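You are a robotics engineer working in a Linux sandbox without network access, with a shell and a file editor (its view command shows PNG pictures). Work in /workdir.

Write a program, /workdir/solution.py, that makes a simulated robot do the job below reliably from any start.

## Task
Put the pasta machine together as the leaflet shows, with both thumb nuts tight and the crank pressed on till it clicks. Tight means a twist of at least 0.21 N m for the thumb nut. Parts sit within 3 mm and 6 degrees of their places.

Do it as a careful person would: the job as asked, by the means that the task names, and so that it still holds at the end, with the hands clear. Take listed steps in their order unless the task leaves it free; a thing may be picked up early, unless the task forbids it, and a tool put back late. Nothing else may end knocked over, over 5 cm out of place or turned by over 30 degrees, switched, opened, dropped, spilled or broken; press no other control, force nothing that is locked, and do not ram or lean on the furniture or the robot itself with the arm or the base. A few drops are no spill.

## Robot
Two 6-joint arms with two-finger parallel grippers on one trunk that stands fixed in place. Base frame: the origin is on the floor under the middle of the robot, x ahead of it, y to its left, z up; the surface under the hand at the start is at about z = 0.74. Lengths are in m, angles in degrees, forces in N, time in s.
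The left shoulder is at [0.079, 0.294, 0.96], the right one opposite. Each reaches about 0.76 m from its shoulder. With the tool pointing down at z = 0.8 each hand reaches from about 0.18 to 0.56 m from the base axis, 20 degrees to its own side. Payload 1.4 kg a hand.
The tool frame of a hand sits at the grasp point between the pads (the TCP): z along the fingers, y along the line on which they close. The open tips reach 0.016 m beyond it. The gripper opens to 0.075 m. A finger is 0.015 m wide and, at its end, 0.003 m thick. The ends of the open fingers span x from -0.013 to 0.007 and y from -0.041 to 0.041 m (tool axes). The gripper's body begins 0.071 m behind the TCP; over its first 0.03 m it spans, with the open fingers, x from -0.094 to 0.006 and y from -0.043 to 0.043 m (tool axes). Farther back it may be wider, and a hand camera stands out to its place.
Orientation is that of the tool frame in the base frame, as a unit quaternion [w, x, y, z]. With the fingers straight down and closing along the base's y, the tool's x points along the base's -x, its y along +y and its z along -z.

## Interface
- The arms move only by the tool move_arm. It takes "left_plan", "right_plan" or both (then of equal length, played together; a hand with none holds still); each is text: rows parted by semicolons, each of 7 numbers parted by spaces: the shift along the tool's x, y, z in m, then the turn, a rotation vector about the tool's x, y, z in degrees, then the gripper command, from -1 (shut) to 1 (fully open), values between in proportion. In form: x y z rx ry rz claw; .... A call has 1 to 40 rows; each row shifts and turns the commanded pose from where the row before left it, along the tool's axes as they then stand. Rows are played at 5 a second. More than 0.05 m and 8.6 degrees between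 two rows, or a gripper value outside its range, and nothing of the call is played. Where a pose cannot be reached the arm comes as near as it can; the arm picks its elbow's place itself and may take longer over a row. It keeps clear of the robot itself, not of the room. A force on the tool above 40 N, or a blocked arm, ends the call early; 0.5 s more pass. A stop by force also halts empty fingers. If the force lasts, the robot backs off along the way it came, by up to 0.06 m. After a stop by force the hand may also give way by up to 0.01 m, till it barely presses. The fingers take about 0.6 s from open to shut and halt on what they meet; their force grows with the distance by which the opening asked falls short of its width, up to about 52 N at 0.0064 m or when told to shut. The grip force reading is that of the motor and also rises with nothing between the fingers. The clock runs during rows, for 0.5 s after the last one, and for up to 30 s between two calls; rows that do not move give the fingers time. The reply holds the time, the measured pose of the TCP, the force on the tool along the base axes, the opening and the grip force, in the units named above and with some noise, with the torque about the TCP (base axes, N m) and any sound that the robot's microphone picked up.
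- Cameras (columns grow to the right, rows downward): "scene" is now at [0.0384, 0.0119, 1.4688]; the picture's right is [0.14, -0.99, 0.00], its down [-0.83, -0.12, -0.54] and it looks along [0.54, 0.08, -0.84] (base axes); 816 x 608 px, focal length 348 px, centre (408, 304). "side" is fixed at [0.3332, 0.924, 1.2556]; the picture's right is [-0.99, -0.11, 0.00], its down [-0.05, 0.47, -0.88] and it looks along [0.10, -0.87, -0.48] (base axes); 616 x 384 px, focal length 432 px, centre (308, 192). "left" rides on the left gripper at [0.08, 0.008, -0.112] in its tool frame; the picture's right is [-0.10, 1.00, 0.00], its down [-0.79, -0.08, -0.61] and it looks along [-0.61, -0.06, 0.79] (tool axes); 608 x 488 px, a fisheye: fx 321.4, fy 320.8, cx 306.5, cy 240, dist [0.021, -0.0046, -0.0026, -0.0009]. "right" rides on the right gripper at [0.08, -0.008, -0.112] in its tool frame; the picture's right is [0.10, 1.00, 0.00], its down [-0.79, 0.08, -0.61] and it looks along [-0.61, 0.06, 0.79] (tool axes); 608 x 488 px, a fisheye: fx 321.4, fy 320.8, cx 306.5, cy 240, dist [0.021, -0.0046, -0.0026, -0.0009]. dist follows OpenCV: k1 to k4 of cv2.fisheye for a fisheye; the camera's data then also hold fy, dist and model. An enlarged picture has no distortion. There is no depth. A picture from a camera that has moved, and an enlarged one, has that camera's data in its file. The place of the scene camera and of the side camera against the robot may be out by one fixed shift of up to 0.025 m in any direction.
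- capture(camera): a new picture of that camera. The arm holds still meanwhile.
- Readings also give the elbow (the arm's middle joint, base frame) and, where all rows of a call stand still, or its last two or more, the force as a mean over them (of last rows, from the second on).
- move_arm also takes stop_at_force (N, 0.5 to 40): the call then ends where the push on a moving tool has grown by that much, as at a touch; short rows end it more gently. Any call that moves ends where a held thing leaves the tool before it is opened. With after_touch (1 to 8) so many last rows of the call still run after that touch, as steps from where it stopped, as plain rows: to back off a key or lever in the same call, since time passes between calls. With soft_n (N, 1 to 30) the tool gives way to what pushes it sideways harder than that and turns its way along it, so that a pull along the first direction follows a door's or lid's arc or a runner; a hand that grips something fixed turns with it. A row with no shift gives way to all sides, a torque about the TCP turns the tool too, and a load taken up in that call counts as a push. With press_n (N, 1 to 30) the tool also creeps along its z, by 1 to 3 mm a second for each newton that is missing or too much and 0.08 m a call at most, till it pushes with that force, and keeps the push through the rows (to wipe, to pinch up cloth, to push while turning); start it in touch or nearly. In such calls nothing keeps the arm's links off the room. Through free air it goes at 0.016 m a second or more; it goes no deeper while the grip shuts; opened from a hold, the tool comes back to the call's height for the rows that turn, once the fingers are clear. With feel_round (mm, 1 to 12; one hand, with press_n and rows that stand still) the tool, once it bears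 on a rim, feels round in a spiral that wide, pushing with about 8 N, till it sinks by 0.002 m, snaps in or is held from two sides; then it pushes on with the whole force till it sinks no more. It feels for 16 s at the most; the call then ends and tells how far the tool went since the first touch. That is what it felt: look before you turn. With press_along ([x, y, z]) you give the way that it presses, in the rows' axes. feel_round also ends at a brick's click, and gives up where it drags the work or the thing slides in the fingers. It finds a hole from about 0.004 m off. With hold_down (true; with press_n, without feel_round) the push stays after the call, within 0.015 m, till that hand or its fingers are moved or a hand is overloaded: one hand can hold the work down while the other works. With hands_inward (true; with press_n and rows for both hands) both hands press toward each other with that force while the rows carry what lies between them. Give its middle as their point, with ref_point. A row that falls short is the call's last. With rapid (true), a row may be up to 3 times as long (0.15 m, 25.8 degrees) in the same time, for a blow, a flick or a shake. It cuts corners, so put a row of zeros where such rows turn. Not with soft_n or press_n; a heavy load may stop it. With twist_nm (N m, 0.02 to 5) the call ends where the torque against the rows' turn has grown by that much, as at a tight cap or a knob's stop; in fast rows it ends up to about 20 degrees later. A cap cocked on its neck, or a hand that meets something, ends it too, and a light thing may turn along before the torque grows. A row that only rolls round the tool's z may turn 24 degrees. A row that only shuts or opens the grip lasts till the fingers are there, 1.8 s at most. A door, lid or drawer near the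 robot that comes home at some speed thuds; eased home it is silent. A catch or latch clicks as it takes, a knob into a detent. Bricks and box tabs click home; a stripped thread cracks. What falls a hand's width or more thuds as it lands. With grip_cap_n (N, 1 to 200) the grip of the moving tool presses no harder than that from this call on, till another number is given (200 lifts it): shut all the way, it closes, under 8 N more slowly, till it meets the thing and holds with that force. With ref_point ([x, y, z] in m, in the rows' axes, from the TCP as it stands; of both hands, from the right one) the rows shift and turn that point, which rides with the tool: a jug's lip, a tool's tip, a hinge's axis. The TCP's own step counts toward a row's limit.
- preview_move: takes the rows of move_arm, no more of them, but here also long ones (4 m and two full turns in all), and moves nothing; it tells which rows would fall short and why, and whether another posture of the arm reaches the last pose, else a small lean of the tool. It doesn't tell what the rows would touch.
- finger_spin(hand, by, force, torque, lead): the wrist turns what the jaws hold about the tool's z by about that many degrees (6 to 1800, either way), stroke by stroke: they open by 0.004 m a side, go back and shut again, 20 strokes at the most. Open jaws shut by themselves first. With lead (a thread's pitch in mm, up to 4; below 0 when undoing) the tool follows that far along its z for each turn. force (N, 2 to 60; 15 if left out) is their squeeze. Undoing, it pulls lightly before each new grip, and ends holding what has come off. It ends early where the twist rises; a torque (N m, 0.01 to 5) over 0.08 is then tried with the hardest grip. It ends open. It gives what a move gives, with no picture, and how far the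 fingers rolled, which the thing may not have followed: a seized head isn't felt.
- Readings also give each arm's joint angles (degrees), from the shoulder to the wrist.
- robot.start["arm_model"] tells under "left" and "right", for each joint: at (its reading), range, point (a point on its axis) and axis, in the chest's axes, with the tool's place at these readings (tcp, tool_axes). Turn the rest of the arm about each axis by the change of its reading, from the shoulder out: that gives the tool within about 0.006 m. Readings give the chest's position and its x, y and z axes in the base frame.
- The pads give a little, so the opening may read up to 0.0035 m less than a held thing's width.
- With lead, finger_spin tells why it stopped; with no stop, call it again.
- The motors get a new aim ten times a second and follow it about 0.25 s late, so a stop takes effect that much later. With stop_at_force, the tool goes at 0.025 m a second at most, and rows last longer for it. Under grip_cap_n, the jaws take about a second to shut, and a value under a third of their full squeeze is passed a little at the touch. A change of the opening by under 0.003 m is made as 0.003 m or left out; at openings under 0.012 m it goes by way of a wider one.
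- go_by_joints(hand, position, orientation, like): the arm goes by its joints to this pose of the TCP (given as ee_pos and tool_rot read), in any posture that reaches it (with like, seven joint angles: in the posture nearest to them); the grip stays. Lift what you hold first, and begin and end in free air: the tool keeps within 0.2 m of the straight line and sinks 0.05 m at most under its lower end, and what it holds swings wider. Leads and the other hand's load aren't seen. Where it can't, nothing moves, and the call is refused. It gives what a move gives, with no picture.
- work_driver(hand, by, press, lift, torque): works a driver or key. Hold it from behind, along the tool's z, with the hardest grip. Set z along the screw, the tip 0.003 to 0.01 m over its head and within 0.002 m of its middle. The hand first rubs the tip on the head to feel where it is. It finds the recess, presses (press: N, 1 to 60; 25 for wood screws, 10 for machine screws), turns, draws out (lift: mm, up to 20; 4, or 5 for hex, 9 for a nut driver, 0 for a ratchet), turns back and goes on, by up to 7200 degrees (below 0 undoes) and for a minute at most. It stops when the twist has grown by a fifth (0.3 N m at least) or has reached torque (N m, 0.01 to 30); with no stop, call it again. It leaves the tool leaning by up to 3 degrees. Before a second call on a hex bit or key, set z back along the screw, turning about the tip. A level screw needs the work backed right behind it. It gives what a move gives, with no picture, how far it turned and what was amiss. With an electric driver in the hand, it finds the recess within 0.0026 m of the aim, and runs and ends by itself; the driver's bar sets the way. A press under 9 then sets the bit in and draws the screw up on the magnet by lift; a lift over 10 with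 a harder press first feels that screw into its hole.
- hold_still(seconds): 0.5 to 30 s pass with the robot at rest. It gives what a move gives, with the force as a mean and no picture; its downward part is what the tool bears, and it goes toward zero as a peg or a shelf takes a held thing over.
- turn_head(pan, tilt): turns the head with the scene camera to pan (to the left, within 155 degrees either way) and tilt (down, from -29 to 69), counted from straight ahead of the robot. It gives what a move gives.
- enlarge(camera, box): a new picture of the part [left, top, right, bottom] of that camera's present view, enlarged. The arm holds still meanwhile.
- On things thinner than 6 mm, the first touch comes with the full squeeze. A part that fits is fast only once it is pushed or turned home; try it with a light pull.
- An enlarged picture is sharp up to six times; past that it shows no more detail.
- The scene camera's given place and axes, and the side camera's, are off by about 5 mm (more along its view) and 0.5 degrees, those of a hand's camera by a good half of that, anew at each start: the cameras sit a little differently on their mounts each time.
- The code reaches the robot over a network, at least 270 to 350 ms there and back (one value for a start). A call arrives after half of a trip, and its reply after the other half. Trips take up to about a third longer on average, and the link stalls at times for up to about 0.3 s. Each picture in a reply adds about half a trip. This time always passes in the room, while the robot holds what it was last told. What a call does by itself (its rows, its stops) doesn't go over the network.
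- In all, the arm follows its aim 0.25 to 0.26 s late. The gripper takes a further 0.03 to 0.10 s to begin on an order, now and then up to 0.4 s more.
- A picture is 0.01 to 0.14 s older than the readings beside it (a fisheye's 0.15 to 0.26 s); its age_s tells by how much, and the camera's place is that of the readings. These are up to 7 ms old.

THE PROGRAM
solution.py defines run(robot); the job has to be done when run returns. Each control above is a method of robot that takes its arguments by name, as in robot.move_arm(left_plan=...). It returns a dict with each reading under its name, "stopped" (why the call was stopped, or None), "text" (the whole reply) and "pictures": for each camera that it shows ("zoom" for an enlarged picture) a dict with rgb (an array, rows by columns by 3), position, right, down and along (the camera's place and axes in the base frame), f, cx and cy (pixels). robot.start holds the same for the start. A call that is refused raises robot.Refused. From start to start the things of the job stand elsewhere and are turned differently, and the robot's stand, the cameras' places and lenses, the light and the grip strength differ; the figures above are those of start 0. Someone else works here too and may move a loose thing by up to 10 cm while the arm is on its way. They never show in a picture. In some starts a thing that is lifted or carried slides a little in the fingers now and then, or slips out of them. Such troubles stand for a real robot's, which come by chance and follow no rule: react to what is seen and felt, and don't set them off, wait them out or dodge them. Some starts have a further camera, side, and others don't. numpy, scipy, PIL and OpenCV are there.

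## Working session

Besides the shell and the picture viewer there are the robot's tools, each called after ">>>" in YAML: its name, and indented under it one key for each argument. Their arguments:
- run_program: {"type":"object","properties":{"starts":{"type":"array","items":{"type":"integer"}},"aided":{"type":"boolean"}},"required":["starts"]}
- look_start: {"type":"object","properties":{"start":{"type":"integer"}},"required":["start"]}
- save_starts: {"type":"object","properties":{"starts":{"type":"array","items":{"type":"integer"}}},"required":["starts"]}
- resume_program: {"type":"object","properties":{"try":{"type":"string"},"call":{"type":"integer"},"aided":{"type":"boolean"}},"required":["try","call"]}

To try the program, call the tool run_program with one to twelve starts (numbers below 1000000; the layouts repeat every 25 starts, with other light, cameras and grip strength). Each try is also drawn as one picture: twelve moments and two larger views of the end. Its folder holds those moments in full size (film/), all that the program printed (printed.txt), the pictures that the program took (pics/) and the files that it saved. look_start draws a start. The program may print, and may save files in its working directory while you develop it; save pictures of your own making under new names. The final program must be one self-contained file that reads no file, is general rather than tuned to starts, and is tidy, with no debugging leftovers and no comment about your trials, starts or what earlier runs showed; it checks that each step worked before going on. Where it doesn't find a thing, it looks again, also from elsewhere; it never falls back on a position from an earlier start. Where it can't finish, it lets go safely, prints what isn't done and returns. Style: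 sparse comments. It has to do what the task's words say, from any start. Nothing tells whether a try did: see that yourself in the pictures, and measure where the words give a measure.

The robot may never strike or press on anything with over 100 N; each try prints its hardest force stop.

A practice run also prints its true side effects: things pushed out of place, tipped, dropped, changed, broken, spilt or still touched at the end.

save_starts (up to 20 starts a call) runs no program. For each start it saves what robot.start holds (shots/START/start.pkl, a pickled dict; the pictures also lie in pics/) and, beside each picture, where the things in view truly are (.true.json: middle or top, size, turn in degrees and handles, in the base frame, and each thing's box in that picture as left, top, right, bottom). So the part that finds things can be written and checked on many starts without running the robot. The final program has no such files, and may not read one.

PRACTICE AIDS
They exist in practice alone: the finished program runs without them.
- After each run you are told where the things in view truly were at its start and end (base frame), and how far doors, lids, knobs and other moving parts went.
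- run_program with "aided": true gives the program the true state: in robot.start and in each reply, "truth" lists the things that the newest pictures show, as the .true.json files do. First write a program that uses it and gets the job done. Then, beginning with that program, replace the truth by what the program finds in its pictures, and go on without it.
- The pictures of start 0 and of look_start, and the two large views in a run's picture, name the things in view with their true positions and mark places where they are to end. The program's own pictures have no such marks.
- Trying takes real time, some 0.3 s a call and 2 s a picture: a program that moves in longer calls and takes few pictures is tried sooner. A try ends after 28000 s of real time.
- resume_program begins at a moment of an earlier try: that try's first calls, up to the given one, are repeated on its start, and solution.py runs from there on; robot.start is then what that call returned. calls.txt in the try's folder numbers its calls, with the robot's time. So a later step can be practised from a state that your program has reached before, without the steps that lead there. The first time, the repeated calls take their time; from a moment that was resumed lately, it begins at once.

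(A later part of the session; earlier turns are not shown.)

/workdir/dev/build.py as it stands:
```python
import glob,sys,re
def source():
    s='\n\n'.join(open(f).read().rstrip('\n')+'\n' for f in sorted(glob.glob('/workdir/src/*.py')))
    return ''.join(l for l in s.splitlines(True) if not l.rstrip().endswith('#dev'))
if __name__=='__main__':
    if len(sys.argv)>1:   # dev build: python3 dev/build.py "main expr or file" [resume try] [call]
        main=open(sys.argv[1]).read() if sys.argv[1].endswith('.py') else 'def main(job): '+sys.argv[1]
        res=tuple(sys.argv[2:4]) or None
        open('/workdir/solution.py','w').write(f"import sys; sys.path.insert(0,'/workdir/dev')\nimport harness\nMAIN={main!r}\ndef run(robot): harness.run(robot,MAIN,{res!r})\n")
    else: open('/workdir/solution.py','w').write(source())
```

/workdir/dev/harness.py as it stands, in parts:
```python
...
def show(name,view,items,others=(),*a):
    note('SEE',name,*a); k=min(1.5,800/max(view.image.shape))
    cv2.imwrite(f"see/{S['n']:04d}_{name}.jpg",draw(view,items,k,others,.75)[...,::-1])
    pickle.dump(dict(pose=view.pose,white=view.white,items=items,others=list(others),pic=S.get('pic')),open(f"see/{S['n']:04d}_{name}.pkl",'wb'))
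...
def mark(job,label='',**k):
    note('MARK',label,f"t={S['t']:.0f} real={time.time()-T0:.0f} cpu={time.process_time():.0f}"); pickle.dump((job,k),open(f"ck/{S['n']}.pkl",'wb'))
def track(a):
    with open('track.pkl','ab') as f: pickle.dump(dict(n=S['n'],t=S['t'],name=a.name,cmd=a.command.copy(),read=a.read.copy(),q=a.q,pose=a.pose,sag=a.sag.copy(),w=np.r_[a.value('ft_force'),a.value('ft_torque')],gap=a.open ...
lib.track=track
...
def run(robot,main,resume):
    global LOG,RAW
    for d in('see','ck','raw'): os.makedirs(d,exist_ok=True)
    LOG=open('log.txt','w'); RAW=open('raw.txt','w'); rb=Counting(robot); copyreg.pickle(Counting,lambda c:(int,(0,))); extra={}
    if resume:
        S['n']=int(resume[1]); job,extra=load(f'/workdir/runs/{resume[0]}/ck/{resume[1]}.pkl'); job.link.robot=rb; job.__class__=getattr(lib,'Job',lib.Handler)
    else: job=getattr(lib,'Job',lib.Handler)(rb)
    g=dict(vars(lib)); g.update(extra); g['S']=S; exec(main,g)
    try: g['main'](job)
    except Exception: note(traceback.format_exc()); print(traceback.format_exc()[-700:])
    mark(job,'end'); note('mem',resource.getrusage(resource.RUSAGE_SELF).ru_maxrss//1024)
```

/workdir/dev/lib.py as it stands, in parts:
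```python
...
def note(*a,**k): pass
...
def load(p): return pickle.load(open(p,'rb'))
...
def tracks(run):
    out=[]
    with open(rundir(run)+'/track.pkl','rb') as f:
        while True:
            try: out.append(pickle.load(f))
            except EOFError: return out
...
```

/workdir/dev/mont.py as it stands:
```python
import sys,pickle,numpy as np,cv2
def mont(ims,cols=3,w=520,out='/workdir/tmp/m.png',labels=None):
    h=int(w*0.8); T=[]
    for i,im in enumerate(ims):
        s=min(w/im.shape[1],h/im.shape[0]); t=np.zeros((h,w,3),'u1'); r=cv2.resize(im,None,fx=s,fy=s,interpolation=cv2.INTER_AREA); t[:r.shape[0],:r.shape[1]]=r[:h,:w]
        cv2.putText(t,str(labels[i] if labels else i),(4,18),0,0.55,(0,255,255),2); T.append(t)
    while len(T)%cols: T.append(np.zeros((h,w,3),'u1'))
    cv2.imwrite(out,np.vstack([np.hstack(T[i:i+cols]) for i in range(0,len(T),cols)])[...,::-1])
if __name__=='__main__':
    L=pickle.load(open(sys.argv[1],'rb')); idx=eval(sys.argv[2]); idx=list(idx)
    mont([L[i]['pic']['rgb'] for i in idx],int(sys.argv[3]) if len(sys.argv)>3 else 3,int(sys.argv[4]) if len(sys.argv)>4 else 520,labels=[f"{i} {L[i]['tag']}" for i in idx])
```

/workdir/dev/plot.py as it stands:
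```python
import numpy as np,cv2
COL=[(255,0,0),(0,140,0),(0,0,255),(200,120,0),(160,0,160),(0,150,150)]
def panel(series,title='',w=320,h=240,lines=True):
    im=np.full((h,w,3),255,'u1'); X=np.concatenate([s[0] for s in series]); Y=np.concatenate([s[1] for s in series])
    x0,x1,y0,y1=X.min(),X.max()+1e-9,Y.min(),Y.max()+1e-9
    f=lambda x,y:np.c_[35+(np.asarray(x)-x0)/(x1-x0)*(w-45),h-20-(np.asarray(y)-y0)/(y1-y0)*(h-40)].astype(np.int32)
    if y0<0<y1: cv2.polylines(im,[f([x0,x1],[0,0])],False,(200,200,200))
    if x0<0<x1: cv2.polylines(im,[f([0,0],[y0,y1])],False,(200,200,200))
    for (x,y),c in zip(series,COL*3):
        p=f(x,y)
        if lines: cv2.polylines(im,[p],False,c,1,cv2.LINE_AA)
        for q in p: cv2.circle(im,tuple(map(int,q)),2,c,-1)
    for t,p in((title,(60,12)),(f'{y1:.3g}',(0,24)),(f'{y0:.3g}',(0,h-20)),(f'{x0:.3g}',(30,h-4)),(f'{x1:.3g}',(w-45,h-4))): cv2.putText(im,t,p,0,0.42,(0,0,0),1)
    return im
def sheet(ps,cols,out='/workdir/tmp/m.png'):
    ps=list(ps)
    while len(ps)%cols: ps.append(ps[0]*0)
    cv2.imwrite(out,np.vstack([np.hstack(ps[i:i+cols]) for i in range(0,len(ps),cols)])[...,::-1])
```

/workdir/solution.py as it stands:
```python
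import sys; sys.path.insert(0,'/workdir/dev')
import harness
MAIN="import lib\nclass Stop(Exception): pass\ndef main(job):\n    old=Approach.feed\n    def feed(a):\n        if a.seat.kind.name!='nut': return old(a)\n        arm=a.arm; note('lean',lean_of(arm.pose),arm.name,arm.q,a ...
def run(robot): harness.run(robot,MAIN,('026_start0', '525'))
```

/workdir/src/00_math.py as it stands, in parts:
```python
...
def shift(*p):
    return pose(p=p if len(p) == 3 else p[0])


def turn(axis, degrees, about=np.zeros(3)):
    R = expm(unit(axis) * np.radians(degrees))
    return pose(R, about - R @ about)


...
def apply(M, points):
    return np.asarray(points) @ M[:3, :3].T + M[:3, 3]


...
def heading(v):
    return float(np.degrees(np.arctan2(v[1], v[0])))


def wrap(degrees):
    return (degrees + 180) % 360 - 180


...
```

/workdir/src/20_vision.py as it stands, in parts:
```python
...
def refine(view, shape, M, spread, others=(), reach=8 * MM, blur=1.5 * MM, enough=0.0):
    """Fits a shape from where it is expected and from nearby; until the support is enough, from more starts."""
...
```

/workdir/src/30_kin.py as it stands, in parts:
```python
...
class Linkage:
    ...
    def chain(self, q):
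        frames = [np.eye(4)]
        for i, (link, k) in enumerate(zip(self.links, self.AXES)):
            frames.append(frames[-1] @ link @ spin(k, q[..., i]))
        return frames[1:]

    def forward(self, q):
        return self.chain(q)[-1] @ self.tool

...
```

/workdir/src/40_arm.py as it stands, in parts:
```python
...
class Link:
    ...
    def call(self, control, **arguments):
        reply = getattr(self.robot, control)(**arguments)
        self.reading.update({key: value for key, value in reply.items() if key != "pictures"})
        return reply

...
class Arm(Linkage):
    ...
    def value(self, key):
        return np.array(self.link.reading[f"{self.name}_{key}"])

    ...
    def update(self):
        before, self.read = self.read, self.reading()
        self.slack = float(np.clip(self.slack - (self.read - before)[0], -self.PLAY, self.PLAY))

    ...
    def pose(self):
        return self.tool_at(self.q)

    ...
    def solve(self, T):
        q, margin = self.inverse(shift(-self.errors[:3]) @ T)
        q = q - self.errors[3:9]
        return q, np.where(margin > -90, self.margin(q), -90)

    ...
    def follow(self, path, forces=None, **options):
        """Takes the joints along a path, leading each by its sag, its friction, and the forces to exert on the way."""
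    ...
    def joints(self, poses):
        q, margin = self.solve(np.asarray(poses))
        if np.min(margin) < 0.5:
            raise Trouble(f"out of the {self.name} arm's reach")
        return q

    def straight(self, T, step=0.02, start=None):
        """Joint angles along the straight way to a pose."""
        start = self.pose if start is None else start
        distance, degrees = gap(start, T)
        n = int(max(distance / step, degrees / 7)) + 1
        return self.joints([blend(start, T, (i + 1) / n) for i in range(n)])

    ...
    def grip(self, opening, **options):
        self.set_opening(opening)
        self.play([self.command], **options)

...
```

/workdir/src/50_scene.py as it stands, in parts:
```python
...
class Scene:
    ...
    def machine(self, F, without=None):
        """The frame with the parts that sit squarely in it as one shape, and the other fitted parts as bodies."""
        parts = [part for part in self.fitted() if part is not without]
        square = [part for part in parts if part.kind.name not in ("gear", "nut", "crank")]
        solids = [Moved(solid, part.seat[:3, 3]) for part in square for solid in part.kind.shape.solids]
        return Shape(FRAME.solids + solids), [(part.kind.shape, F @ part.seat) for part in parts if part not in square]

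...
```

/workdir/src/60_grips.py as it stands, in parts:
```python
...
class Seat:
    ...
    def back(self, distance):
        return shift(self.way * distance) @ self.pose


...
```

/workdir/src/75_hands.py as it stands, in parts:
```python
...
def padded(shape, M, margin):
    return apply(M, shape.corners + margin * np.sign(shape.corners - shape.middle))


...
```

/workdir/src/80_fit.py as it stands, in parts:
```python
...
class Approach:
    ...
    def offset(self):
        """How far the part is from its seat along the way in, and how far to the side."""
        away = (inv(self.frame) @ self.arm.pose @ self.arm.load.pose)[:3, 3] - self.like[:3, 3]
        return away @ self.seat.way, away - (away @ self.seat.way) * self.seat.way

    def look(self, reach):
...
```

View /workdir/tmp/m.png

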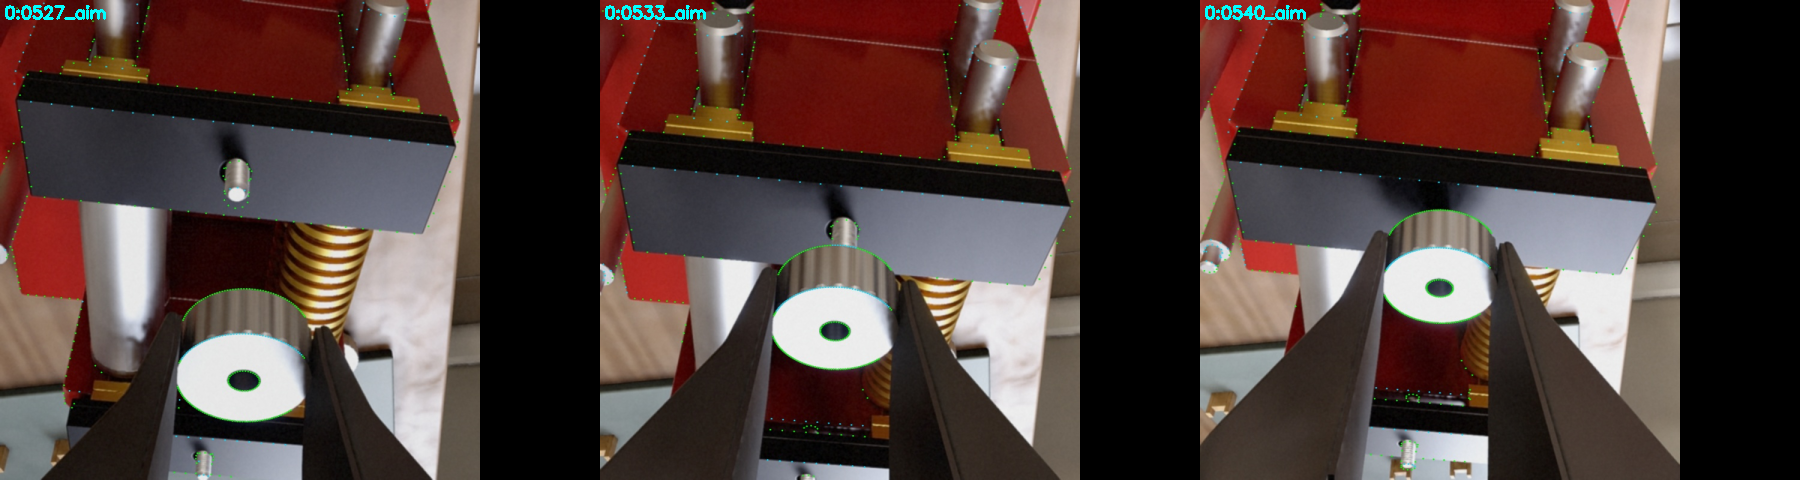

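```bash
cd /workdir; cat > dev/m2.py <<'E'
def wrench(arm):
    fr=arm.chain(arm.read); c=apply(arm.forward(arm.read),CENTRE)
    J=np.array([np.r_[np.cross(M[:3,k],c-M[:3,3]),M[:3,k]] for M,k in zip(fr,arm.AXES)])
    return np.linalg.solve(J,arm.STIFFNESS*(arm.command-arm.read-arm.sag))
def main(job):
    global CENTRE
    a=approach; a.job=job; arm=a.arm; CENTRE=arm.load.pose[:3,3]
    def rep(tag,stopped=None):
        d,l=a.offset(); note(tag,d/MM,l[:2]/MM,'yaw',heading(arm.pose[:3,1]),'defl',arm.command-arm.read-arm.sag,'W',wrench(arm),'ft',arm.value('ft_torque')[2],arm.opening/MM,stopped)
    rep('start')
    rep('lift',arm.follow(arm.straight(a.aim(15*MM),.003)))
    rep('down',arm.follow(arm.straight(a.aim(2*MM),.003)))
    def spin(T,y0,y1,dz=0,**k):
        c=apply(T,CENTRE); n=int(abs(y1-y0)/7)+1
        return arm.follow(arm.joints([shift(0,0,dz)@turn(Z,y,c)@T for y in np.linspace(y0,y1,n+1)[1:]]),**k)
    T=shift(0,0,-2*MM)@arm.pose; c=apply(T,CENTRE)
    ys=np.arange(-180,181,10); m=arm.solve(np.array([turn(Z,y,c)@T for y in ys]))[1]; note('margins',[(int(y),int(k)) for y,k in zip(ys,m) if k>0])
    lo=ys[m>3].min(); y=0
    while y-20>=lo:
        rep(f'turn {y-20}',spin(T,y,y-20)); y-=20
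    rep('lift',spin(T,y,y,.01)); rep('down',spin(T,y,y))
    mark(job,'turned',approach=a)
E
python3 dev/build.py dev/m2.py 027_start0 540; python3 - <<'E'
import sys; sys.path.insert(0,'/workdir/dev')
from lib import *
print(load('/workdir/runs/027_start0/ck/540.pkl')[1].keys(), load('/workdir/runs/027_start0/ck/533.pkl')[1].keys())
E
```

```text
dict_keys([]) dict_keys(['approach'])
```

```bash
cd /workdir; sed -i "s/    mark(job,'end'); note('mem'/    (note if os.path.exists(f\"ck\/{S['n']}.pkl\") else mark)(*(() if os.path.exists(f\"ck\/{S['n']}.pkl\") else (job,)),'end'); note('mem'/" dev/harness.py; tail -1 dev/harness.py
sed -i "s/    a=approach; a.job=job; arm=a.arm;/    a=Approach(job,*remount(job,6)); a.look(3*MM); arm=a.arm;/" dev/m2.py; python3 dev/build.py dev/m2.py 027_start0 540
```

```text
    (note if os.path.exists(f"ck/{S['n']}.pkl") else mark)(*(() if os.path.exists(f"ck/{S['n']}.pkl") else (job,)),'end'); note('mem',resource.getrusage(resource.RUSAGE_SELF).ru_maxrss//1024)
```

>>> resume_program:
  try: "027_start0"
  call: 540

```text
start 0: the program ran to its end; ended at 966 s after 8 calls; force stops 0; side effects: pm nut1 is still touched; picture: runs/028_start0/film.png
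truly, at the start (base frame, m): pasta machine frame middle [0.523, 0.063, 0.823], turned -84.0 degrees; drive roller middle [0.452, 0.382, 0.769], turned 1.0 degrees; smooth roller middle [0.514, 0.39, 0.769], turned 1.0 degrees; grooved roller middle [0.576, 0.391, 0.769], turned 1.0 degrees; grooved roller middle [0.638, 0.392, 0.769], turned 1.0 degrees; gear middle [0.372, 0.493, 0.764], turned 1.0 degrees; gear middle [0.373, 0.441, 0.764], turned 1.0 degrees; gear middle [0.374, 0.389, 0.764], turned 1.0 degrees; gear middle [0.375, 0.337, 0.764], turned 1.0 degrees; bearing block middle [0.562, -0.267, 0.763], turned -104.0 degrees; bearing block middle [0.412, -0.158, 0.763], turned 140.0 degrees; bearing block middle [0.34, -0.199, 0.763], turned 123.0 degrees; bearing block middle [0.35, -0.097, 0.754], turned 16.0 degrees; keeper bar middle [0.611, -0.121, 0.756], turned -117.0 degrees; keeper bar middle [0.674, -0.321, 0.756], turned 156.0 degrees; feed table middle [0.482, -0.18, 0.763], turned -90.0 degrees
truly, at the end (base frame, m): pasta machine frame middle [0.429, 0.077, 0.823], turned -106.0 degrees; drive roller middle [0.44, 0.051, 0.82], turned -16.0 degrees; smooth roller middle [0.441, 0.057, 0.851], turned 164.0 degrees; grooved roller middle [0.372, 0.077, 0.82], turned -16.0 degrees; grooved roller middle [0.372, 0.077, 0.851], turned -16.0 degrees; gear middle [0.463, 0.134, 0.85], turned -16.0 degrees; gear middle [0.394, 0.154, 0.85], turned -16.0 degrees; gear middle [0.464, 0.134, 0.82], turned -16.0 degrees; gear middle [0.394, 0.153, 0.82], turned -16.0 degrees; bearing block middle [0.46, 0.122, 0.872], turned -106.0 degrees; bearing block middle [0.354, 0.014, 0.872], turned 74.0 degrees; bearing block middle [0.424, -0.005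, 0.872], turned 74.0 degrees; bearing block middle [0.391, 0.141, 0.872], turned -106.0 degrees; keeper bar middle [0.39, 0.005, 0.889], turned -106.0 degrees; keeper bar middle [0.426, 0.131, 0.889], turned 74.0 degrees; feed table middle [0.482, -0.18, 0.763], turned -90.0 degrees
```

```bash
cd /workdir; cat runs/028*/log.txt | cut -c1-300; cut -c1-200 runs/028*/raw.txt | grep -v 'time=[0-9.]*$'
```

```text
540 cost 1.20
541 SEE held nut 0.40 [0.01 0.03 -0.04] [-0.08 -0.14 0.02]
541 SEE aim 0.37 [-1.63 2.64 0.28] [0.07 0.12 0.23]
541 start 5.94 [0.85 0.04] yaw 164.98 defl [0.19 0.50 0.09 -0.39 0.25 0.46] W [1.01 1.96 -0.79 -0.38 0.29 -0.06] ft 0.08 26.50 None
542 lift 6.02 [0.18 -0.12] yaw 105.05 defl [0.49 -0.42 -1.34 1.34 -0.97 0.60] W [7.64 10.31 8.50 -2.95 2.36 -0.35] ft 0.07 26.40 None
543 down 5.63 [-0.08 -0.01] yaw 105.06 defl [0.49 -0.62 1.59 -1.53 -0.99 0.61] W [-17.02 -14.48 -10.08 4.06 -4.95 0.19] ft -0.01 26.40 None
543 margins ((-80 2) (-70 5) (-60 8) (-50 11) (-40 14) (-30 17) (-20 20) (-10 20) (0 21) (10 21) (20 21) (30 21) (40 21) (50 21) (60 21) (70 20) (80 19) (90 17) (100 14) (110 11) (120 8) (130 5) (140 2))
544 turn -20 5.34 [-0.14 0.59] yaw 85.54 defl [0.21 0.44 -0.37 0.39 -0.15 0.71] W [4.52 5.98 2.47 -1.58 1.36 -0.29] ft 0.08 26.40 None
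545 turn -40 5.80 [-0.46 1.48] yaw 65.67 defl [0.29 0.47 -0.33 0.55 -0.01 0.88] W [4.36 6.41 2.51 -1.68 1.37 -0.37] ft 0.06 26.40 None
546 turn -60 5.13 [-0.27 1.13] yaw 45.60 defl [0.14 0.55 -0.61 0.70 0.19 0.70] W [7.95 9.45 4.63 -2.51 2.35 -0.49] ft 0.09 26.40 None
547 lift 5.78 [0.13 0.36] yaw 45.42 defl [-0.21 0.01 -1.80 1.73 0.35 0.56] W [17.43 17.59 13.07 -4.79 5.03 -0.80] ft 0 26.40 None
548 down 5.29 [-1.58 0.71] yaw 45.24 defl [-0.13 -0.13 0.32 0.02 -0.02 0.46] W [-3.43 -3.82 -2.12 0.99 -0.95 0.04] ft -0.02 26.40 None
548 MARK turned t=966 real=91 cpu=3
548 end
548 mem 186
541 enlarge {'camera': 1, 'box': [189, 114, 424, 287]} | 2.35 times; it has an f, cx and cy of its own=
542 move_arm {'right_plan': 9} | time=957.6 right joints allow a turn about the tool's z of=[90.0, -150.0]
543 move_arm {'right_plan': 2} | time=958.9 right joints allow a turn about the tool's z of=[90.0, -150.0]
544 move_arm {'right_plan': 3} | time=960.5 right joints allow a turn about the tool's z of=[70.0, -170.0]
545 move_arm {'right_plan': 3} | time=962.0 right joints allow a turn about the tool's z of=[40.0, -190.0]
546 move_arm {'right_plan': 3} | time=963.5 right joints allow a turn about the tool's z of=[20.0, -40.0]
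547 move_arm {'right_plan': 1} | time=964.6 right joints allow a turn about the tool's z of=[20.0, -30.0]
548 move_arm {'right_plan': 1} | time=965.8 right joints allow a turn about the tool's z of=[20.0, -50.0]
```

```bash
cd /workdir/dev; python3 - <<'E'
from lib import *
for r in('027','028'):
  for t in tracks(r)[-9:]: print(t['n'],'read',np.round(t['read'],2),'defl',np.round(t['cmd']-t['read']-t['sag'],2),'w',t['w'],t['grip'])
E
```

```text
530 read [ 42.92  36.59 -26.44  67.37   6.51 -29.19] defl [-0.02 -0.31 -0.46  0.03  0.02 -0.13] w [-2.2  -3.2  -2.6   0.09  0.    0.07] 51.8
531 read [ 42.31  36.22 -25.08  65.81   6.83 -29.5 ] defl [-0.11 -0.06  0.2  -0.32  0.1  -0.22] w [ 5.    6.1   1.8  -0.11  0.04 -0.05] 52.2
532 read [ 42.78  36.29 -25.01  65.69   6.57 -29.6 ] defl [ 0.11  0.26  0.14 -0.2  -0.04 -0.12] w [ 5.    3.9   1.3  -0.06  0.07  0.03] 51.9
534 read [ 43.03  36.22 -22.38  63.21   6.21 -29.2 ] defl [ 0.24  0.24  0.48 -0.68  0.02  0.06] w [1.5  1.7  2.7  0.07 0.08 0.  ] 51.3
535 read [ 43.01  35.8  -21.78  62.74   6.18 -29.58] defl [ 0.09 -0.29  0.78 -0.52  0.09 -0.13] w [2.4  1.6  1.1  0.01 0.27 0.01] 51.3
536 read [ 42.87  36.45 -22.84  63.7    6.37 -29.8 ] defl [ 0.14  0.38  0.34 -0.9   0.32 -0.01] w [1.   0.5  4.7  0.08 0.15 0.04] 52.1
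537 read [ 43.13  36.82 -23.48  64.31   6.31 -29.52] defl [ 0.31  0.2   0.67 -1.45  0.29  0.54] w [ 6.9   4.6   2.   -0.03  0.18  0.06] 52.1
538 read [ 43.08  35.92 -21.92  62.87   6.31 -29.49] defl [ 0.47 -0.22  0.62 -0.6   0.27  0.62] w [2.9  0.9  2.6  0.07 0.16 0.04] 52.2
539 read [ 43.08  35.96 -21.99  62.92   6.38 -29.61] defl [ 0.19  0.5   0.09 -0.39  0.25  0.46] w [5.6  4.   3.2  0.   0.25 0.08] 52.0
542 read [ 43.55  37.44 -24.49  64.98  -7.89  29.19] defl [ 0.49 -0.42 -1.34  1.34 -0.97  0.6 ] w [-2.7  -4.   -5.4   0.27  0.    0.07] 52.2
543 read [ 43.55  37.2  -24.    64.48  -7.88  29.19] defl [ 0.49 -0.62  1.59 -1.53 -0.99  0.61] w [ 3.9   3.7   5.7   0.01  0.06 -0.01] 51.7
544 read [ 43.58  38.   -25.39  67.7  -11.6   48.6 ] defl [ 0.21  0.44 -0.37  0.39 -0.15  0.71] w [-1.3  -2.9  -0.1  -0.13  0.07  0.08] 51.9
545 read [ 43.51  39.56 -28.22  72.9  -14.17  68.73] defl [ 0.29  0.47 -0.33  0.55 -0.01  0.88] w [ 3.5   2.9   3.   -0.12  0.12  0.06] 52.1
546 read [ 43.68  41.41 -31.27  78.92 -15.23  89.46] defl [ 0.14  0.55 -0.61  0.7   0.19  0.7 ] w [-0.5  -1.8  -1.3  -0.22  0.33  0.09] 51.9
547 read [ 43.33  42.21 -32.77  80.35 -14.98  89.6 ] defl [-0.21  0.01 -1.8   1.73  0.35  0.56] w [-8.3  -5.5  -5.9   0.13 -0.24  0.  ] 51.7
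548 read [ 43.24  41.7  -31.8   79.21 -14.61  89.7 ] defl [-0.13 -0.13  0.32  0.02 -0.02  0.46] w [-1.3  -0.1   1.3  -0.24  0.01 -0.02] 51.7
```

```bash
cd /workdir/dev; python3 - <<'E'
from lib import *
from plot import *
job,_=load('../runs/028_start0/ck/548.pkl'); A={a.name:a for a in job.arms}
D=[];T=[]
for r in('020','021','022','023','024','025','027','028'):
  for t in tracks(r):
    a=A[t['name']]; fr=a.chain(t['read']); c=a.forward(t['read'])[:3,3]
    J=np.array([np.r_[np.cross(M[:3,k],c-M[:3,3]),M[:3,k]] for M,k in zip(fr,a.AXES)])
    D.append(t['cmd']-t['read']); T.append(-J@t['w'])
D=np.array(D);T=np.array(T)
for j in range(6):
    ok=np.abs(D[:,j])<6; k,b=np.polyfit(D[ok,j],T[ok,j],1); print(j,'K',round(np.degrees(k),1),'b',round(b,2),'res',round(np.std(T[ok,j]-k*D[ok,j]-b),3),'sd',np.std(D[ok,j]).round(2))
print(np.c_[D[-8:],T[-8:]].round(2))
E
```

```text
0 K 43.4 b -0.07 res 0.362 sd 0.26
1 K 58.8 b -0.15 res 0.865 sd 0.67
2 K 49.8 b -0.09 res 1.188 sd 0.57
3 K -7.1 b -0.16 res 0.863 sd 0.71
4 K 7.5 b -0.02 res 0.141 sd 0.56
5 K 8.5 b -0.03 res 0.137 sd 0.39
[[ 0.14  0.6  -0.15 -0.6   0.28  0.55  0.3   1.39  2.35  1.54 -0.03  0.21]
 [ 0.43 -0.31 -1.58  1.13 -0.95  0.69  0.4  -2.26 -2.38 -1.04 -0.04  0.14]
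 [ 0.44 -0.52  1.34 -1.75 -0.97  0.7   0.    2.56  2.78  1.36 -0.04 -0.13]
 [ 0.15  0.54 -0.62  0.18 -0.13  0.8   0.46 -0.28 -0.87 -0.86  0.24  0.25]
 [ 0.24  0.58 -0.57  0.34  0.02  0.97  0.07  1.26  1.68  0.97  0.05 -0.08]
 [ 0.08  0.65 -0.85  0.49  0.22  0.79  0.34 -1.   -1.09 -0.79  0.09  0.26]
 [-0.27  0.11 -2.05  1.51  0.37  0.65 -0.76 -2.58 -3.45 -2.15 -0.22  0.36]
 [-0.19 -0.03  0.07 -0.2  -0.    0.55 -0.35  0.36 -0.07 -0.42  0.03  0.07]]
```

```bash
cd /workdir; cat > dev/m2.py <<'E'
def main(job):
    a=approach; a.job=job; arm=a.arm=job.arms[1]; held=arm.load.pose; part=arm.load.part; seat=job.steps[6][1]; F=a.frame; sh=part.kind.shape
    c=apply(arm.pose,held[:3,3]); T0=shift(0,0,-4*MM)@arm.pose; arm.load=None; part.seat=seat.pose.copy(); seat.part=part
    def rep(tag,stopped=None):
        note(tag,(apply(arm.pose,held[:3,3])-c)/MM,'yaw',heading(arm.pose[:3,1]),'defl',arm.command-arm.read-arm.sag,'ft',arm.value('ft_torque')[2],arm.opening/MM,arm.value('finger_force'),stopped)
    def spin(y0,y1,**k):
        n=int(abs(y1-y0)/7.5)+1
        return arm.follow(arm.joints([turn(Z,y,c)@T0 for y in np.linspace(y0,y1,n+1)[1:]]),**k)
    def level():
        m,o=job.scene.machine(F,part); v,hand=arm.look(padded(sh,F@seat.pose,.03))
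        G=refine(v,m,F,(2,2,.5,.2,.2,.5),[hand,(sh,F@seat.pose)],4*MM,1.2*MM).pose
        f=refine(v,sh,G@seat.back(2*MM),(.3,.3,3,1,1,1),[hand,(m,G)],4*MM,MM); show('nut',v,[(sh,f.pose),(m,G)],[hand],f.support,(inv(G)@f.pose-seat.pose)[:3,3]/MM)
    y=0
    for i in range(13):
        arm.grip(.042); spin(y,175); y=175
        if i%3==0: level()
        arm.grip(0,grip_cap_n=12); rep('gripped')
        st=spin(175,0,twist_nm=.25); rep(f'stroke {i}',st); y=wrap(heading(arm.pose[:3,1])-heading(T0[:3,1])-90)+90
        if st: break
    mark(job,'down',approach=a,stuff=(T0,c,held,y))
    arm.grip(.042); spin(y,100); level(); arm.grip(0,grip_cap_n=200); rep('gripped')
    for k in range(1,13):
        rep(f'step {k}',spin(100-2*(k-1),100-2*k))
E
python3 dev/build.py dev/m2.py 028_start0 548
```

```text
(no output)
```

>>> resume_program:
  try: "028_start0"
  call: 548

```text
start 0: the program ran to its end; ended at 1174 s after 68 calls; force stops 0; side effects: pm nut1 is still touched; picture: runs/029_start0/film.png
truly, at the start (base frame, m): pasta machine frame middle [0.523, 0.063, 0.823], turned -84.0 degrees; drive roller middle [0.452, 0.382, 0.769], turned 1.0 degrees; smooth roller middle [0.514, 0.39, 0.769], turned 1.0 degrees; grooved roller middle [0.576, 0.391, 0.769], turned 1.0 degrees; grooved roller middle [0.638, 0.392, 0.769], turned 1.0 degrees; gear middle [0.372, 0.493, 0.764], turned 1.0 degrees; gear middle [0.373, 0.441, 0.764], turned 1.0 degrees; gear middle [0.374, 0.389, 0.764], turned 1.0 degrees; gear middle [0.375, 0.337, 0.764], turned 1.0 degrees; bearing block middle [0.562, -0.267, 0.763], turned -104.0 degrees; bearing block middle [0.412, -0.158, 0.763], turned 140.0 degrees; bearing block middle [0.34, -0.199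, 0.763], turned 123.0 degrees; bearing block middle [0.35, -0.097, 0.754], turned 16.0 degrees; keeper bar middle [0.611, -0.121, 0.756], turned -117.0 degrees; keeper bar middle [0.674, -0.321, 0.756], turned 156.0 degrees; feed table middle [0.482, -0.18, 0.763], turned -90.0 degrees
truly, at the end (base frame, m): pasta machine frame middle [0.429, 0.077, 0.823], turned -106.0 degrees; drive roller middle [0.44, 0.051, 0.82], turned -16.0 degrees; smooth roller middle [0.441, 0.057, 0.851], turned 164.0 degrees; grooved roller middle [0.373, 0.077, 0.82], turned -16.0 degrees; grooved roller middle [0.372, 0.077, 0.851], turned -16.0 degrees; gear middle [0.463, 0.135, 0.85], turned -16.0 degrees; gear middle [0.394, 0.154, 0.85], turned -16.0 degrees; gear middle [0.464, 0.134, 0.82], turned -16.0 degrees; gear middle [0.394, 0.153, 0.82], turned -16.0 degrees; bearing block middle [0.46, 0.122, 0.872], turned -106.0 degrees; bearing block middle [0.354, 0.014, 0.872], turned 74.0 degrees; bearing block middle [0.424, -0.005, 0.872], turned 74.0 degrees; bearing block middle [0.391, 0.141, 0.872], turned -106.0 degrees; keeper bar middle [0.39, 0.005, 0.889], turned -106.0 degrees; keeper bar middle [0.426, 0.131, 0.889], turned 74.0 degrees; feed table middle [0.482, -0.18, 0.763], turned -90.0 degrees
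```

```bash
cd /workdir; cat runs/029*/log.txt | cut -c1-200; cut -c1-250 runs/029*/raw.txt | sed 's/right joints allow a turn[^]]*]//' | grep -v 'time=[0-9. ]*$' | grep -v enlarge
```

```text
551 SEE nut 0.49 [0.16 0.10 4.53]
552 gripped [0.78 -4.35 -3.01] yaw -140.09 defl [0.21 0.16 0.09 -0.61 0.09 -0.01] ft 0.01 27.40 [13.00] None
553 stroke 0 [-1.24 0.38 -4.08] yaw 45.57 defl [0.15 0.01 0.11 -0.15 -0.41 0.48] ft 0.05 27.40 [12.60] None
556 gripped [1.20 -4.83 -3.01] yaw -140.21 defl [0.18 -0.03 0.42 -0.87 0.17 -0.08] ft 0 27.50 [14.00] None
557 stroke 1 [-0.43 -1.08 -3.32] yaw 45.34 defl [0.40 0.29 -0.20 0.01 -0.52 0.50] ft 0.05 27.50 [13.40] None
560 gripped [0.54 -4.13 -1.93] yaw -140.05 defl [0.22 -0.11 0.79 -1.22 0.08 -0.00] ft -0.03 27.50 [14.40] None
561 stroke 2 [0.41 -0.90 -2.98] yaw 45.37 defl [0.33 -0.05 0.46 -0.40 -0.22 0.47] ft 0.04 27.50 [14.40] None
564 SEE nut 0.51 [0.23 0.09 3.13]
565 gripped [0.95 -4.77 -1.52] yaw -140.27 defl [0.21 -0.18 1.00 -1.41 0.01 -0.11] ft 0 27.00 [12.80] None
566 stroke 3 [-1.40 0.78 -2.60] yaw 45.71 defl [0.10 -0.16 0.73 -0.65 -0.43 0.58] ft 0.07 26.90 [12.00] None
569 gripped [-0.06 -3.99 -4.11] yaw -140.08 defl [0.12 -0.75 1.40 -1.68 0.28 -0.18] ft 0.04 27.40 [14.90] None
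570 stroke 4 [-0.50 -0.14 -4.14] yaw 45.63 defl [0.30 -0.40 0.80 -0.63 -0.51 0.70] ft 0.04 27.00 [12.40] None
573 gripped [-2.16 -0.30 -0.83] yaw -139.58 defl [0.12 -0.52 1.74 -1.86 0.00 -0.10] ft 0.03 27.20 [13.60] None
574 stroke 5 [2.19 -3.39 -1.91] yaw 45.21 defl [0.31 -0.34 1.20 -1.08 -0.21 0.69] ft 0.09 27.20 [12.80] None
577 SEE nut 0.51 [0.16 0.10 1.67]
578 gripped [-1.97 -0.82 0.27] yaw -139.48 defl [0.11 -0.63 2.19 -2.31 0.18 -0.01] ft -0.04 27.40 [13.40] None
579 stroke 6 [2.08 -2.84 -0.78] yaw 45.39 defl [0.24 -0.39 1.55 -1.31 -0.20 0.81] ft 0.08 27.40 [13.30] None
582 gripped [-2.84 0.05 0.51] yaw -139.40 defl [0.01 -0.94 2.78 -2.80 0.05 -0.03] ft 0.05 27.40 [12.90] None
583 stroke 7 [2.06 -2.40 -0.52] yaw 45.52 defl [0.21 -0.42 1.66 -1.33 -0.22 0.91] ft 0.04 27.40 [12.20] None
586 gripped [-2.54 -0.55 -1.39] yaw -139.43 defl [0.10 -1.14 2.68 -2.71 0.03 0.04] ft -0.02 27.00 [12.50] None
587 stroke 8 [0.85 -1.85 -1.98] yaw 45.30 defl [0.02 -0.89 2.12 -1.84 -0.13 0.49] ft 0.09 26.90 [11.70] None
590 SEE nut 0.54 [0.27 0.12 0.33]
591 gripped [-2.73 -0.10 0.10] yaw -139.35 defl [0.01 -1.19 3.10 -3.05 0.11 0.02] ft 0.04 26.90 [13.30] None
592 stroke 9 [1.41 -2.58 -1.28] yaw 45.48 defl [0.04 -1.25 2.89 -2.48 0.08 0.70] ft 0.06 26.90 [12.40] None
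595 gripped [-2.29 -0.41 -0.43] yaw -139.48 defl [0.03 -1.42 3.38 -3.22 0.21 -0.08] ft 0.01 27.00 [13.40] None
596 stroke 10 [2.16 -2.48 -0.63] yaw 45.61 defl [0.13 -0.83 2.33 -1.87 0.00 0.92] ft 0.08 26.90 [12.40] None
599 gripped [-1.41 -1.33 2.81] yaw -139.52 defl [0.18 -1.19 3.73 -3.58 0.46 -0.07] ft -0.05 26.70 [10.30] None
600 stroke 11 [4.13 1.50 5.03] yaw 112.18 defl [-0.00 -0.00 0.00 0.00 -0.00 -0.00] ft 0.02 0 [40.00] stopped in row 16 (right hand): the held thing left the tool; the commanded pose is now the measure
600 MARK down t=1155 real=270 cpu=5
603 SEE nut 0.57 [0.13 -0.16 -0.66]
604 gripped [0.59 0.46 -3.76] yaw 145.72 defl [0.01 -0.05 0.26 -0.06 0.61 0.18] ft 0.02 26.70 [51.90] None
605 step 1 [0.72 0.21 -3.57] yaw 143.76 defl [-0.35 -0.02 -0.02 0.12 0.54 0.67] ft 0.09 26.70 [52.30] None
606 step 2 [0.81 0.12 -4.09] yaw 141.99 defl [-0.33 0.16 -0.16 0.30 0.09 0.90] ft 0.12 26.70 [52.10] None
607 step 3 [0.87 0.04 -3.55] yaw 140.00 defl [-0.29 -0.02 -0.01 0.51 0.02 0.93] ft 0.03 26.70 [52.20] None
608 step 4 [0.79 0.12 -3.62] yaw 138.17 defl [-0.35 0.15 -0.04 0.19 -0.06 1.09] ft 0.20 26.70 [51.90] None
609 step 5 [0.93 0.19 -3.53] yaw 136.16 defl [-0.26 0.03 -0.09 0.62 -0.13 1.11] ft 0.16 26.70 [52.20] None
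610 step 6 [1.13 0.24 -3.37] yaw 134.23 defl [-0.25 0.28 -0.20 0.40 -0.12 1.18] ft 0.20 26.70 [52.30] None
611 step 7 [1.24 -0.02 -4.11] yaw 131.91 defl [-0.31 0.16 -0.17 0.38 0.02 0.89] ft 0.10 26.70 [52.10] None
612 step 8 [1.18 0.21 -3.89] yaw 130.48 defl [-0.23 0.25 -0.27 0.49 -0.22 1.44] ft 0.15 26.70 [52.40] None
613 step 9 [1.33 -0.10 -4.22] yaw 128.21 defl [-0.43 0.18 -0.23 0.45 -0.07 1.20] ft 0.25 26.70 [51.90] None
614 step 10 [1.20 0.19 -3.49] yaw 126.25 defl [-0.19 0.36 -0.37 0.58 -0.26 1.24] ft 0.26 26.70 [51.90] None
615 step 11 [1.66 -0.47 -4.13] yaw 124.21 defl [-0.29 0.27 -0.36 0.57 -0.03 1.25] ft 0.17 26.70 [52.10] None
616 step 12 [1.49 -0.35 -3.98] yaw 122.54 defl [-0.22 0.09 -0.02 0.28 -0.16 1.56] ft 0.17 26.70 [51.60] None
616 MARK end t=1174 real=305 cpu=6
616 mem 186
549 move_arm {'right_plan': 1} | time=967.1 left_mean force=[0.1, -0.15, -0.01] right_mean force=[0.43, 1.02, 0.88] 
552 move_arm {'right_plan': 1, 'grip_cap_n': 12} | time=976.1 left_mean force=[-0.1, -0.18, -0.37] right_mean force=[-0.57, -0.82, 0.08] 
554 move_arm {'right_plan': 1} | time=983.2 left_mean force=[-0.07, -0.26, -0.35] right_mean force=[-0.67, -1.1, -0.35] 
556 move_arm {'right_plan': 1, 'grip_cap_n': 12} | time=991.0 left_mean force=[-0.17, -0.22, -0.16] right_mean force=[0.38, 0.06, 0.61] 
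558 move_arm {'right_plan': 1} | time=998.2 left_mean force=[0.48, -0.14, -0.27] right_mean force=[-2.49, -2.63, -1.44] 
560 move_arm {'right_plan': 1, 'grip_cap_n': 12} | time=1005.9 left_mean force=[0.06, -0.11, -0.29] right_mean force=[0.12, 0.24, 0.12] 
562 move_arm {'right_plan': 1} | time=1012.8 left_mean force=[-0.08, -0.15, -0.39] right_mean force=[2.53, 2.27, 0.43] 
565 move_arm {'right_plan': 1, 'grip_cap_n': 12} | time=1022.1 left_mean force=[0.09, -0.19, 0.14] right_mean force=[1.08, 0.92, 0.58] 
567 move_arm {'right_plan': 1} | time=1029.3 left_mean force=[0.17, -0.34, 0.06] right_mean force=[0.72, 0.71, 0.38] 
569 move_arm {'right_plan': 1, 'grip_cap_n': 12} | time=1037.4 left_mean force=[0.12, -0.36, 0.1] right_mean force=[-2.8, -2.48, -0.34] 
571 move_arm {'right_plan': 1} | time=1044.8 left_mean force=[-0.1, 0.03, 0.22] right_mean force=[0.87, 0.28, 0.13] 
573 move_arm {'right_plan': 1, 'grip_cap_n': 12} | time=1052.7 left_mean force=[0.0, 0.02, 0.12] right_mean force=[-0.72, -1.07, 0.07] 
575 move_arm {'right_plan': 1} | time=1060.0 left_mean force=[-0.14, -0.14, -0.38] right_mean force=[1.71, 1.76, 0.92] 
578 move_arm {'right_plan': 1, 'grip_cap_n': 12} | time=1069.2 left_mean force=[-0.01, -0.08, -0.21] right_mean force=[-1.13, -0.89, -0.19] 
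580 move_arm {'right_plan': 1} | time=1076.5 left_mean force=[0.06, 0.04, -0.06] right_mean force=[0.87, 0.44, 0.08] 
582 move_arm {'right_plan': 1, 'grip_cap_n': 12} | time=1084.8 left_mean force=[-0.12, 0.16, -0.17] right_mean force=[-0.11, 0.04, 0.58] 
584 move_arm {'right_plan': 1} | time=1092.4 left_mean force=[0.06, -0.24, -0.18] right_mean force=[0.27, 0.63, 0.15] 
586 move_arm {'right_plan': 1, 'grip_cap_n': 12} | time=1100.4 left_mean force=[0.1, -0.31, -0.09] right_mean force=[-0.06, -0.45, 0.21] 
588 move_arm {'right_plan': 1} | time=1108.8 left_mean force=[0.18, -0.33, 0.06] right_mean force=[-0.52, -0.47, -0.62] 
591 move_arm {'right_plan': 1, 'grip_cap_n': 12} | time=1118.0 left_mean force=[-0.04, -0.03, -0.16] right_mean force=[-0.47, -0.31, 0.23] 
593 move_arm {'right_plan': 1} | time=1125.2 left_mean force=[-0.01, -0.21, -0.01] right_mean force=[-2.45, -2.33, -1.34] 
595 move_arm {'right_plan': 1, 'grip_cap_n': 12} | time=1133.6 left_mean force=[0.07, 0.03, 0.02] right_mean force=[-0.87, -1.04, 0.08] 
597 move_arm {'right_plan': 1} | time=1140.7 left_mean force=[-0.07, -0.23, -0.18] right_mean force=[0.75, 0.24, 0.02] 
599 move_arm {'right_plan': 1, 'grip_cap_n': 12} | time=1148.7 left_mean force=[0.11, -0.04, -0.04] right_mean force=[-0.97, -0.9, -0.49] 
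600 move_arm {'right_plan': 25, 'twist_nm': 0.25} | stopped=stopped in row 16 (right hand): the held thing left the tool; the commanded pose is now the measured one time=1154.7  stopped in
601 move_arm {'right_plan': 1} | time=1156.3 left_mean force=[-0.16, 0.03, -0.06] right_mean force=[-0.67, -0.75, -0.44] 
604 move_arm {'right_plan': 1, 'grip_cap_n': 200} | time=1160.7 left_mean force=[-0.06, -0.12, -0.07] right_mean force=[2.81, 1.97, 1.42] 
```

```bash
cd /workdir
cat > dev/m2.py <<'E'
def main(job):
    arm=job.arms[1]; T0,c,held,_=load('/workdir/runs/029_start0/ck/600.pkl')[1]['stuff']
    def rep(tag,stopped=None):
        note(tag,'yaw',heading(arm.pose[:3,1]),'defl',(arm.command-arm.read-arm.sag)[3:],'ft',arm.value('ft_torque')[2],arm.opening/MM,stopped,S['r'].get('sound'))
    def spin(y0,y1,**k):
        n=int(abs(y1-y0)/7.5)+1
        return arm.follow(arm.joints([turn(Z,y,c)@T0 for y in np.linspace(y0,y1,n+1)[1:]]),**k)
    y=76
    while y>0 and (arm.command-arm.read-arm.sag)[5]<7:
        rep(f'step {y-4}',spin(y,y-4)); y-=4
    job.link.call('hold_still',seconds=3); arm.update(); rep('held')
    for k in range(7): rep(f'back {y+2}',spin(y,y+2)); y+=2
E
python3 dev/build.py dev/m2.py 029_start0 616
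```

```text
(no output)
```

>>> resume_program:
  try: "029_start0"
  call: 616

```text
start 0: the program ran to its end; ended at 1208 s after 27 calls; force stops 0; side effects: pm nut1 is still touched; picture: runs/030_start0/film.png
truly, at the start (base frame, m): pasta machine frame middle [0.523, 0.063, 0.823], turned -84.0 degrees; drive roller middle [0.452, 0.382, 0.769], turned 1.0 degrees; smooth roller middle [0.514, 0.39, 0.769], turned 1.0 degrees; grooved roller middle [0.576, 0.391, 0.769], turned 1.0 degrees; grooved roller middle [0.638, 0.392, 0.769], turned 1.0 degrees; gear middle [0.372, 0.493, 0.764], turned 1.0 degrees; gear middle [0.373, 0.441, 0.764], turned 1.0 degrees; gear middle [0.374, 0.389, 0.764], turned 1.0 degrees; gear middle [0.375, 0.337, 0.764], turned 1.0 degrees; bearing block middle [0.562, -0.267, 0.763], turned -104.0 degrees; bearing block middle [0.412, -0.158, 0.763], turned 140.0 degrees; bearing block middle [0.34, -0.199, 0.763], turned 123.0 degrees; bearing block middle [0.35, -0.097, 0.754], turned 16.0 degrees; keeper bar middle [0.611, -0.121, 0.756], turned -117.0 degrees; keeper bar middle [0.674, -0.321, 0.756], turned 156.0 degrees; feed table middle [0.482, -0.18, 0.763], turned -90.0 degrees
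truly, at the end (base frame, m): pasta machine frame middle [0.429, 0.077, 0.823], turned -106.0 degrees; drive roller middle [0.44, 0.051, 0.82], turned -16.0 degrees; smooth roller middle [0.441, 0.057, 0.851], turned 164.0 degrees; grooved roller middle [0.373, 0.076, 0.82], turned -16.0 degrees; grooved roller middle [0.372, 0.077, 0.851], turned -16.0 degrees; gear middle [0.463, 0.135, 0.85], turned -16.0 degrees; gear middle [0.394, 0.154, 0.85], turned -16.0 degrees; gear middle [0.464, 0.134, 0.82], turned -16.0 degrees; gear middle [0.395, 0.153, 0.82], turned -16.0 degrees; bearing block middle [0.46, 0.122, 0.872], turned -106.0 degrees; bearing block middle [0.354, 0.014, 0.872], turned 74.0 degrees; bearing block middle [0.424, -0.005, 0.872], turned 74.0 degrees; bearing block middle [0.391, 0.141, 0.872], turned -106.0 degrees; keeper bar middle [0.39, 0.005, 0.889], turned -106.0 degrees; keeper bar middle [0.426, 0.131, 0.889], turned 74.0 degrees; feed table middle [0.482, -0.18, 0.763], turned -90.0 degrees
```

```bash
cd /workdir; cat runs/030*/log.txt | cut -c1-200; cut -c1-250 runs/030*/raw.txt | sed 's/right joints allow a turn[^]]*]//' | grep -v 'time=[0-9. ]*$' | grep -v enlarge
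```

```text
617 step 72 yaw 118.60 defl [0.70 -0.18 1.64] ft 0.15 26.70 None None
618 step 68 yaw 114.59 defl [0.58 -0.09 1.66] ft 0.21 26.70 None None
619 step 64 yaw 110.95 defl [0.77 -0.18 2.01] ft 0.23 26.70 None None
620 step 60 yaw 107.45 defl [0.89 -0.29 2.50] ft 0.25 26.70 None None
621 step 56 yaw 103.28 defl [1.05 -0.16 2.37] ft 0.31 26.70 None None
622 step 52 yaw 99.59 defl [0.59 -0.02 2.61] ft 0.38 26.70 None None
623 step 48 yaw 95.72 defl [0.85 0.15 2.72] ft 0.39 26.70 None None
624 step 44 yaw 91.96 defl [0.72 0.02 3.00] ft 0.37 26.90 None None
625 step 40 yaw 87.24 defl [0.51 -0.02 2.26] ft 0.32 26.90 None None
626 step 36 yaw 82.94 defl [0.63 -0.06 1.96] ft 0.21 26.90 None None
627 step 32 yaw 77.75 defl [0.30 -0.05 0.78] ft 0.15 26.50 None None
628 step 28 yaw 74.00 defl [0.22 -0.15 1.15] ft 0.27 26.20 None None
629 step 24 yaw 71.16 defl [0.28 0.06 2.13] ft 0.34 26.20 None None
630 step 20 yaw 68.20 defl [0.73 0.70 3.01] ft 0.43 26.40 None None
631 step 16 yaw 64.50 defl [0.76 0.78 3.40] ft 0.54 26.40 None None
632 step 12 yaw 60.77 defl [0.84 0.60 3.72] ft 0.60 26.40 None None
633 step 8 yaw 56.68 defl [0.59 0.73 3.65] ft 0.51 26.50 None None
634 step 4 yaw 52.21 defl [0.41 0.58 3.16] ft 0.56 26.70 None None
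635 step 0 yaw 47.72 defl [0.54 0.49 2.67] ft 0.38 26.90 None None
636 held yaw 47.35 defl [0.54 0.48 2.28] ft 0.28 26.90 None None
637 back 2 yaw 47.45 defl [-0.27 0.49 0.32] ft 0.01 26.90 None None
638 back 4 yaw 47.77 defl [-0.91 0.55 -1.81] ft -0.13 26.90 None None
639 back 6 yaw 49.63 defl [-0.32 0.22 -1.89] ft -0.30 26.90 None None
640 back 8 yaw 51.84 defl [-0.81 0.32 -1.69] ft -0.21 26.90 None None
641 back 10 yaw 53.95 defl [-0.32 0.20 -1.42] ft -0.08 26.70 None None
642 back 12 yaw 56.24 defl [-0.51 0.41 -1.14] ft -0.13 26.50 None None
643 back 14 yaw 58.05 defl [-0.80 0.54 -1.39] ft -0.08 26.40 None None
643 MARK end t=1207 real=464 cpu=2
643 mem 186
636 hold_still {'seconds': 3} | time=1199.7 left_mean force=[0.12, 0.13, -0.08] right_mean force=[-0.94, -1.28, 0.1]
```

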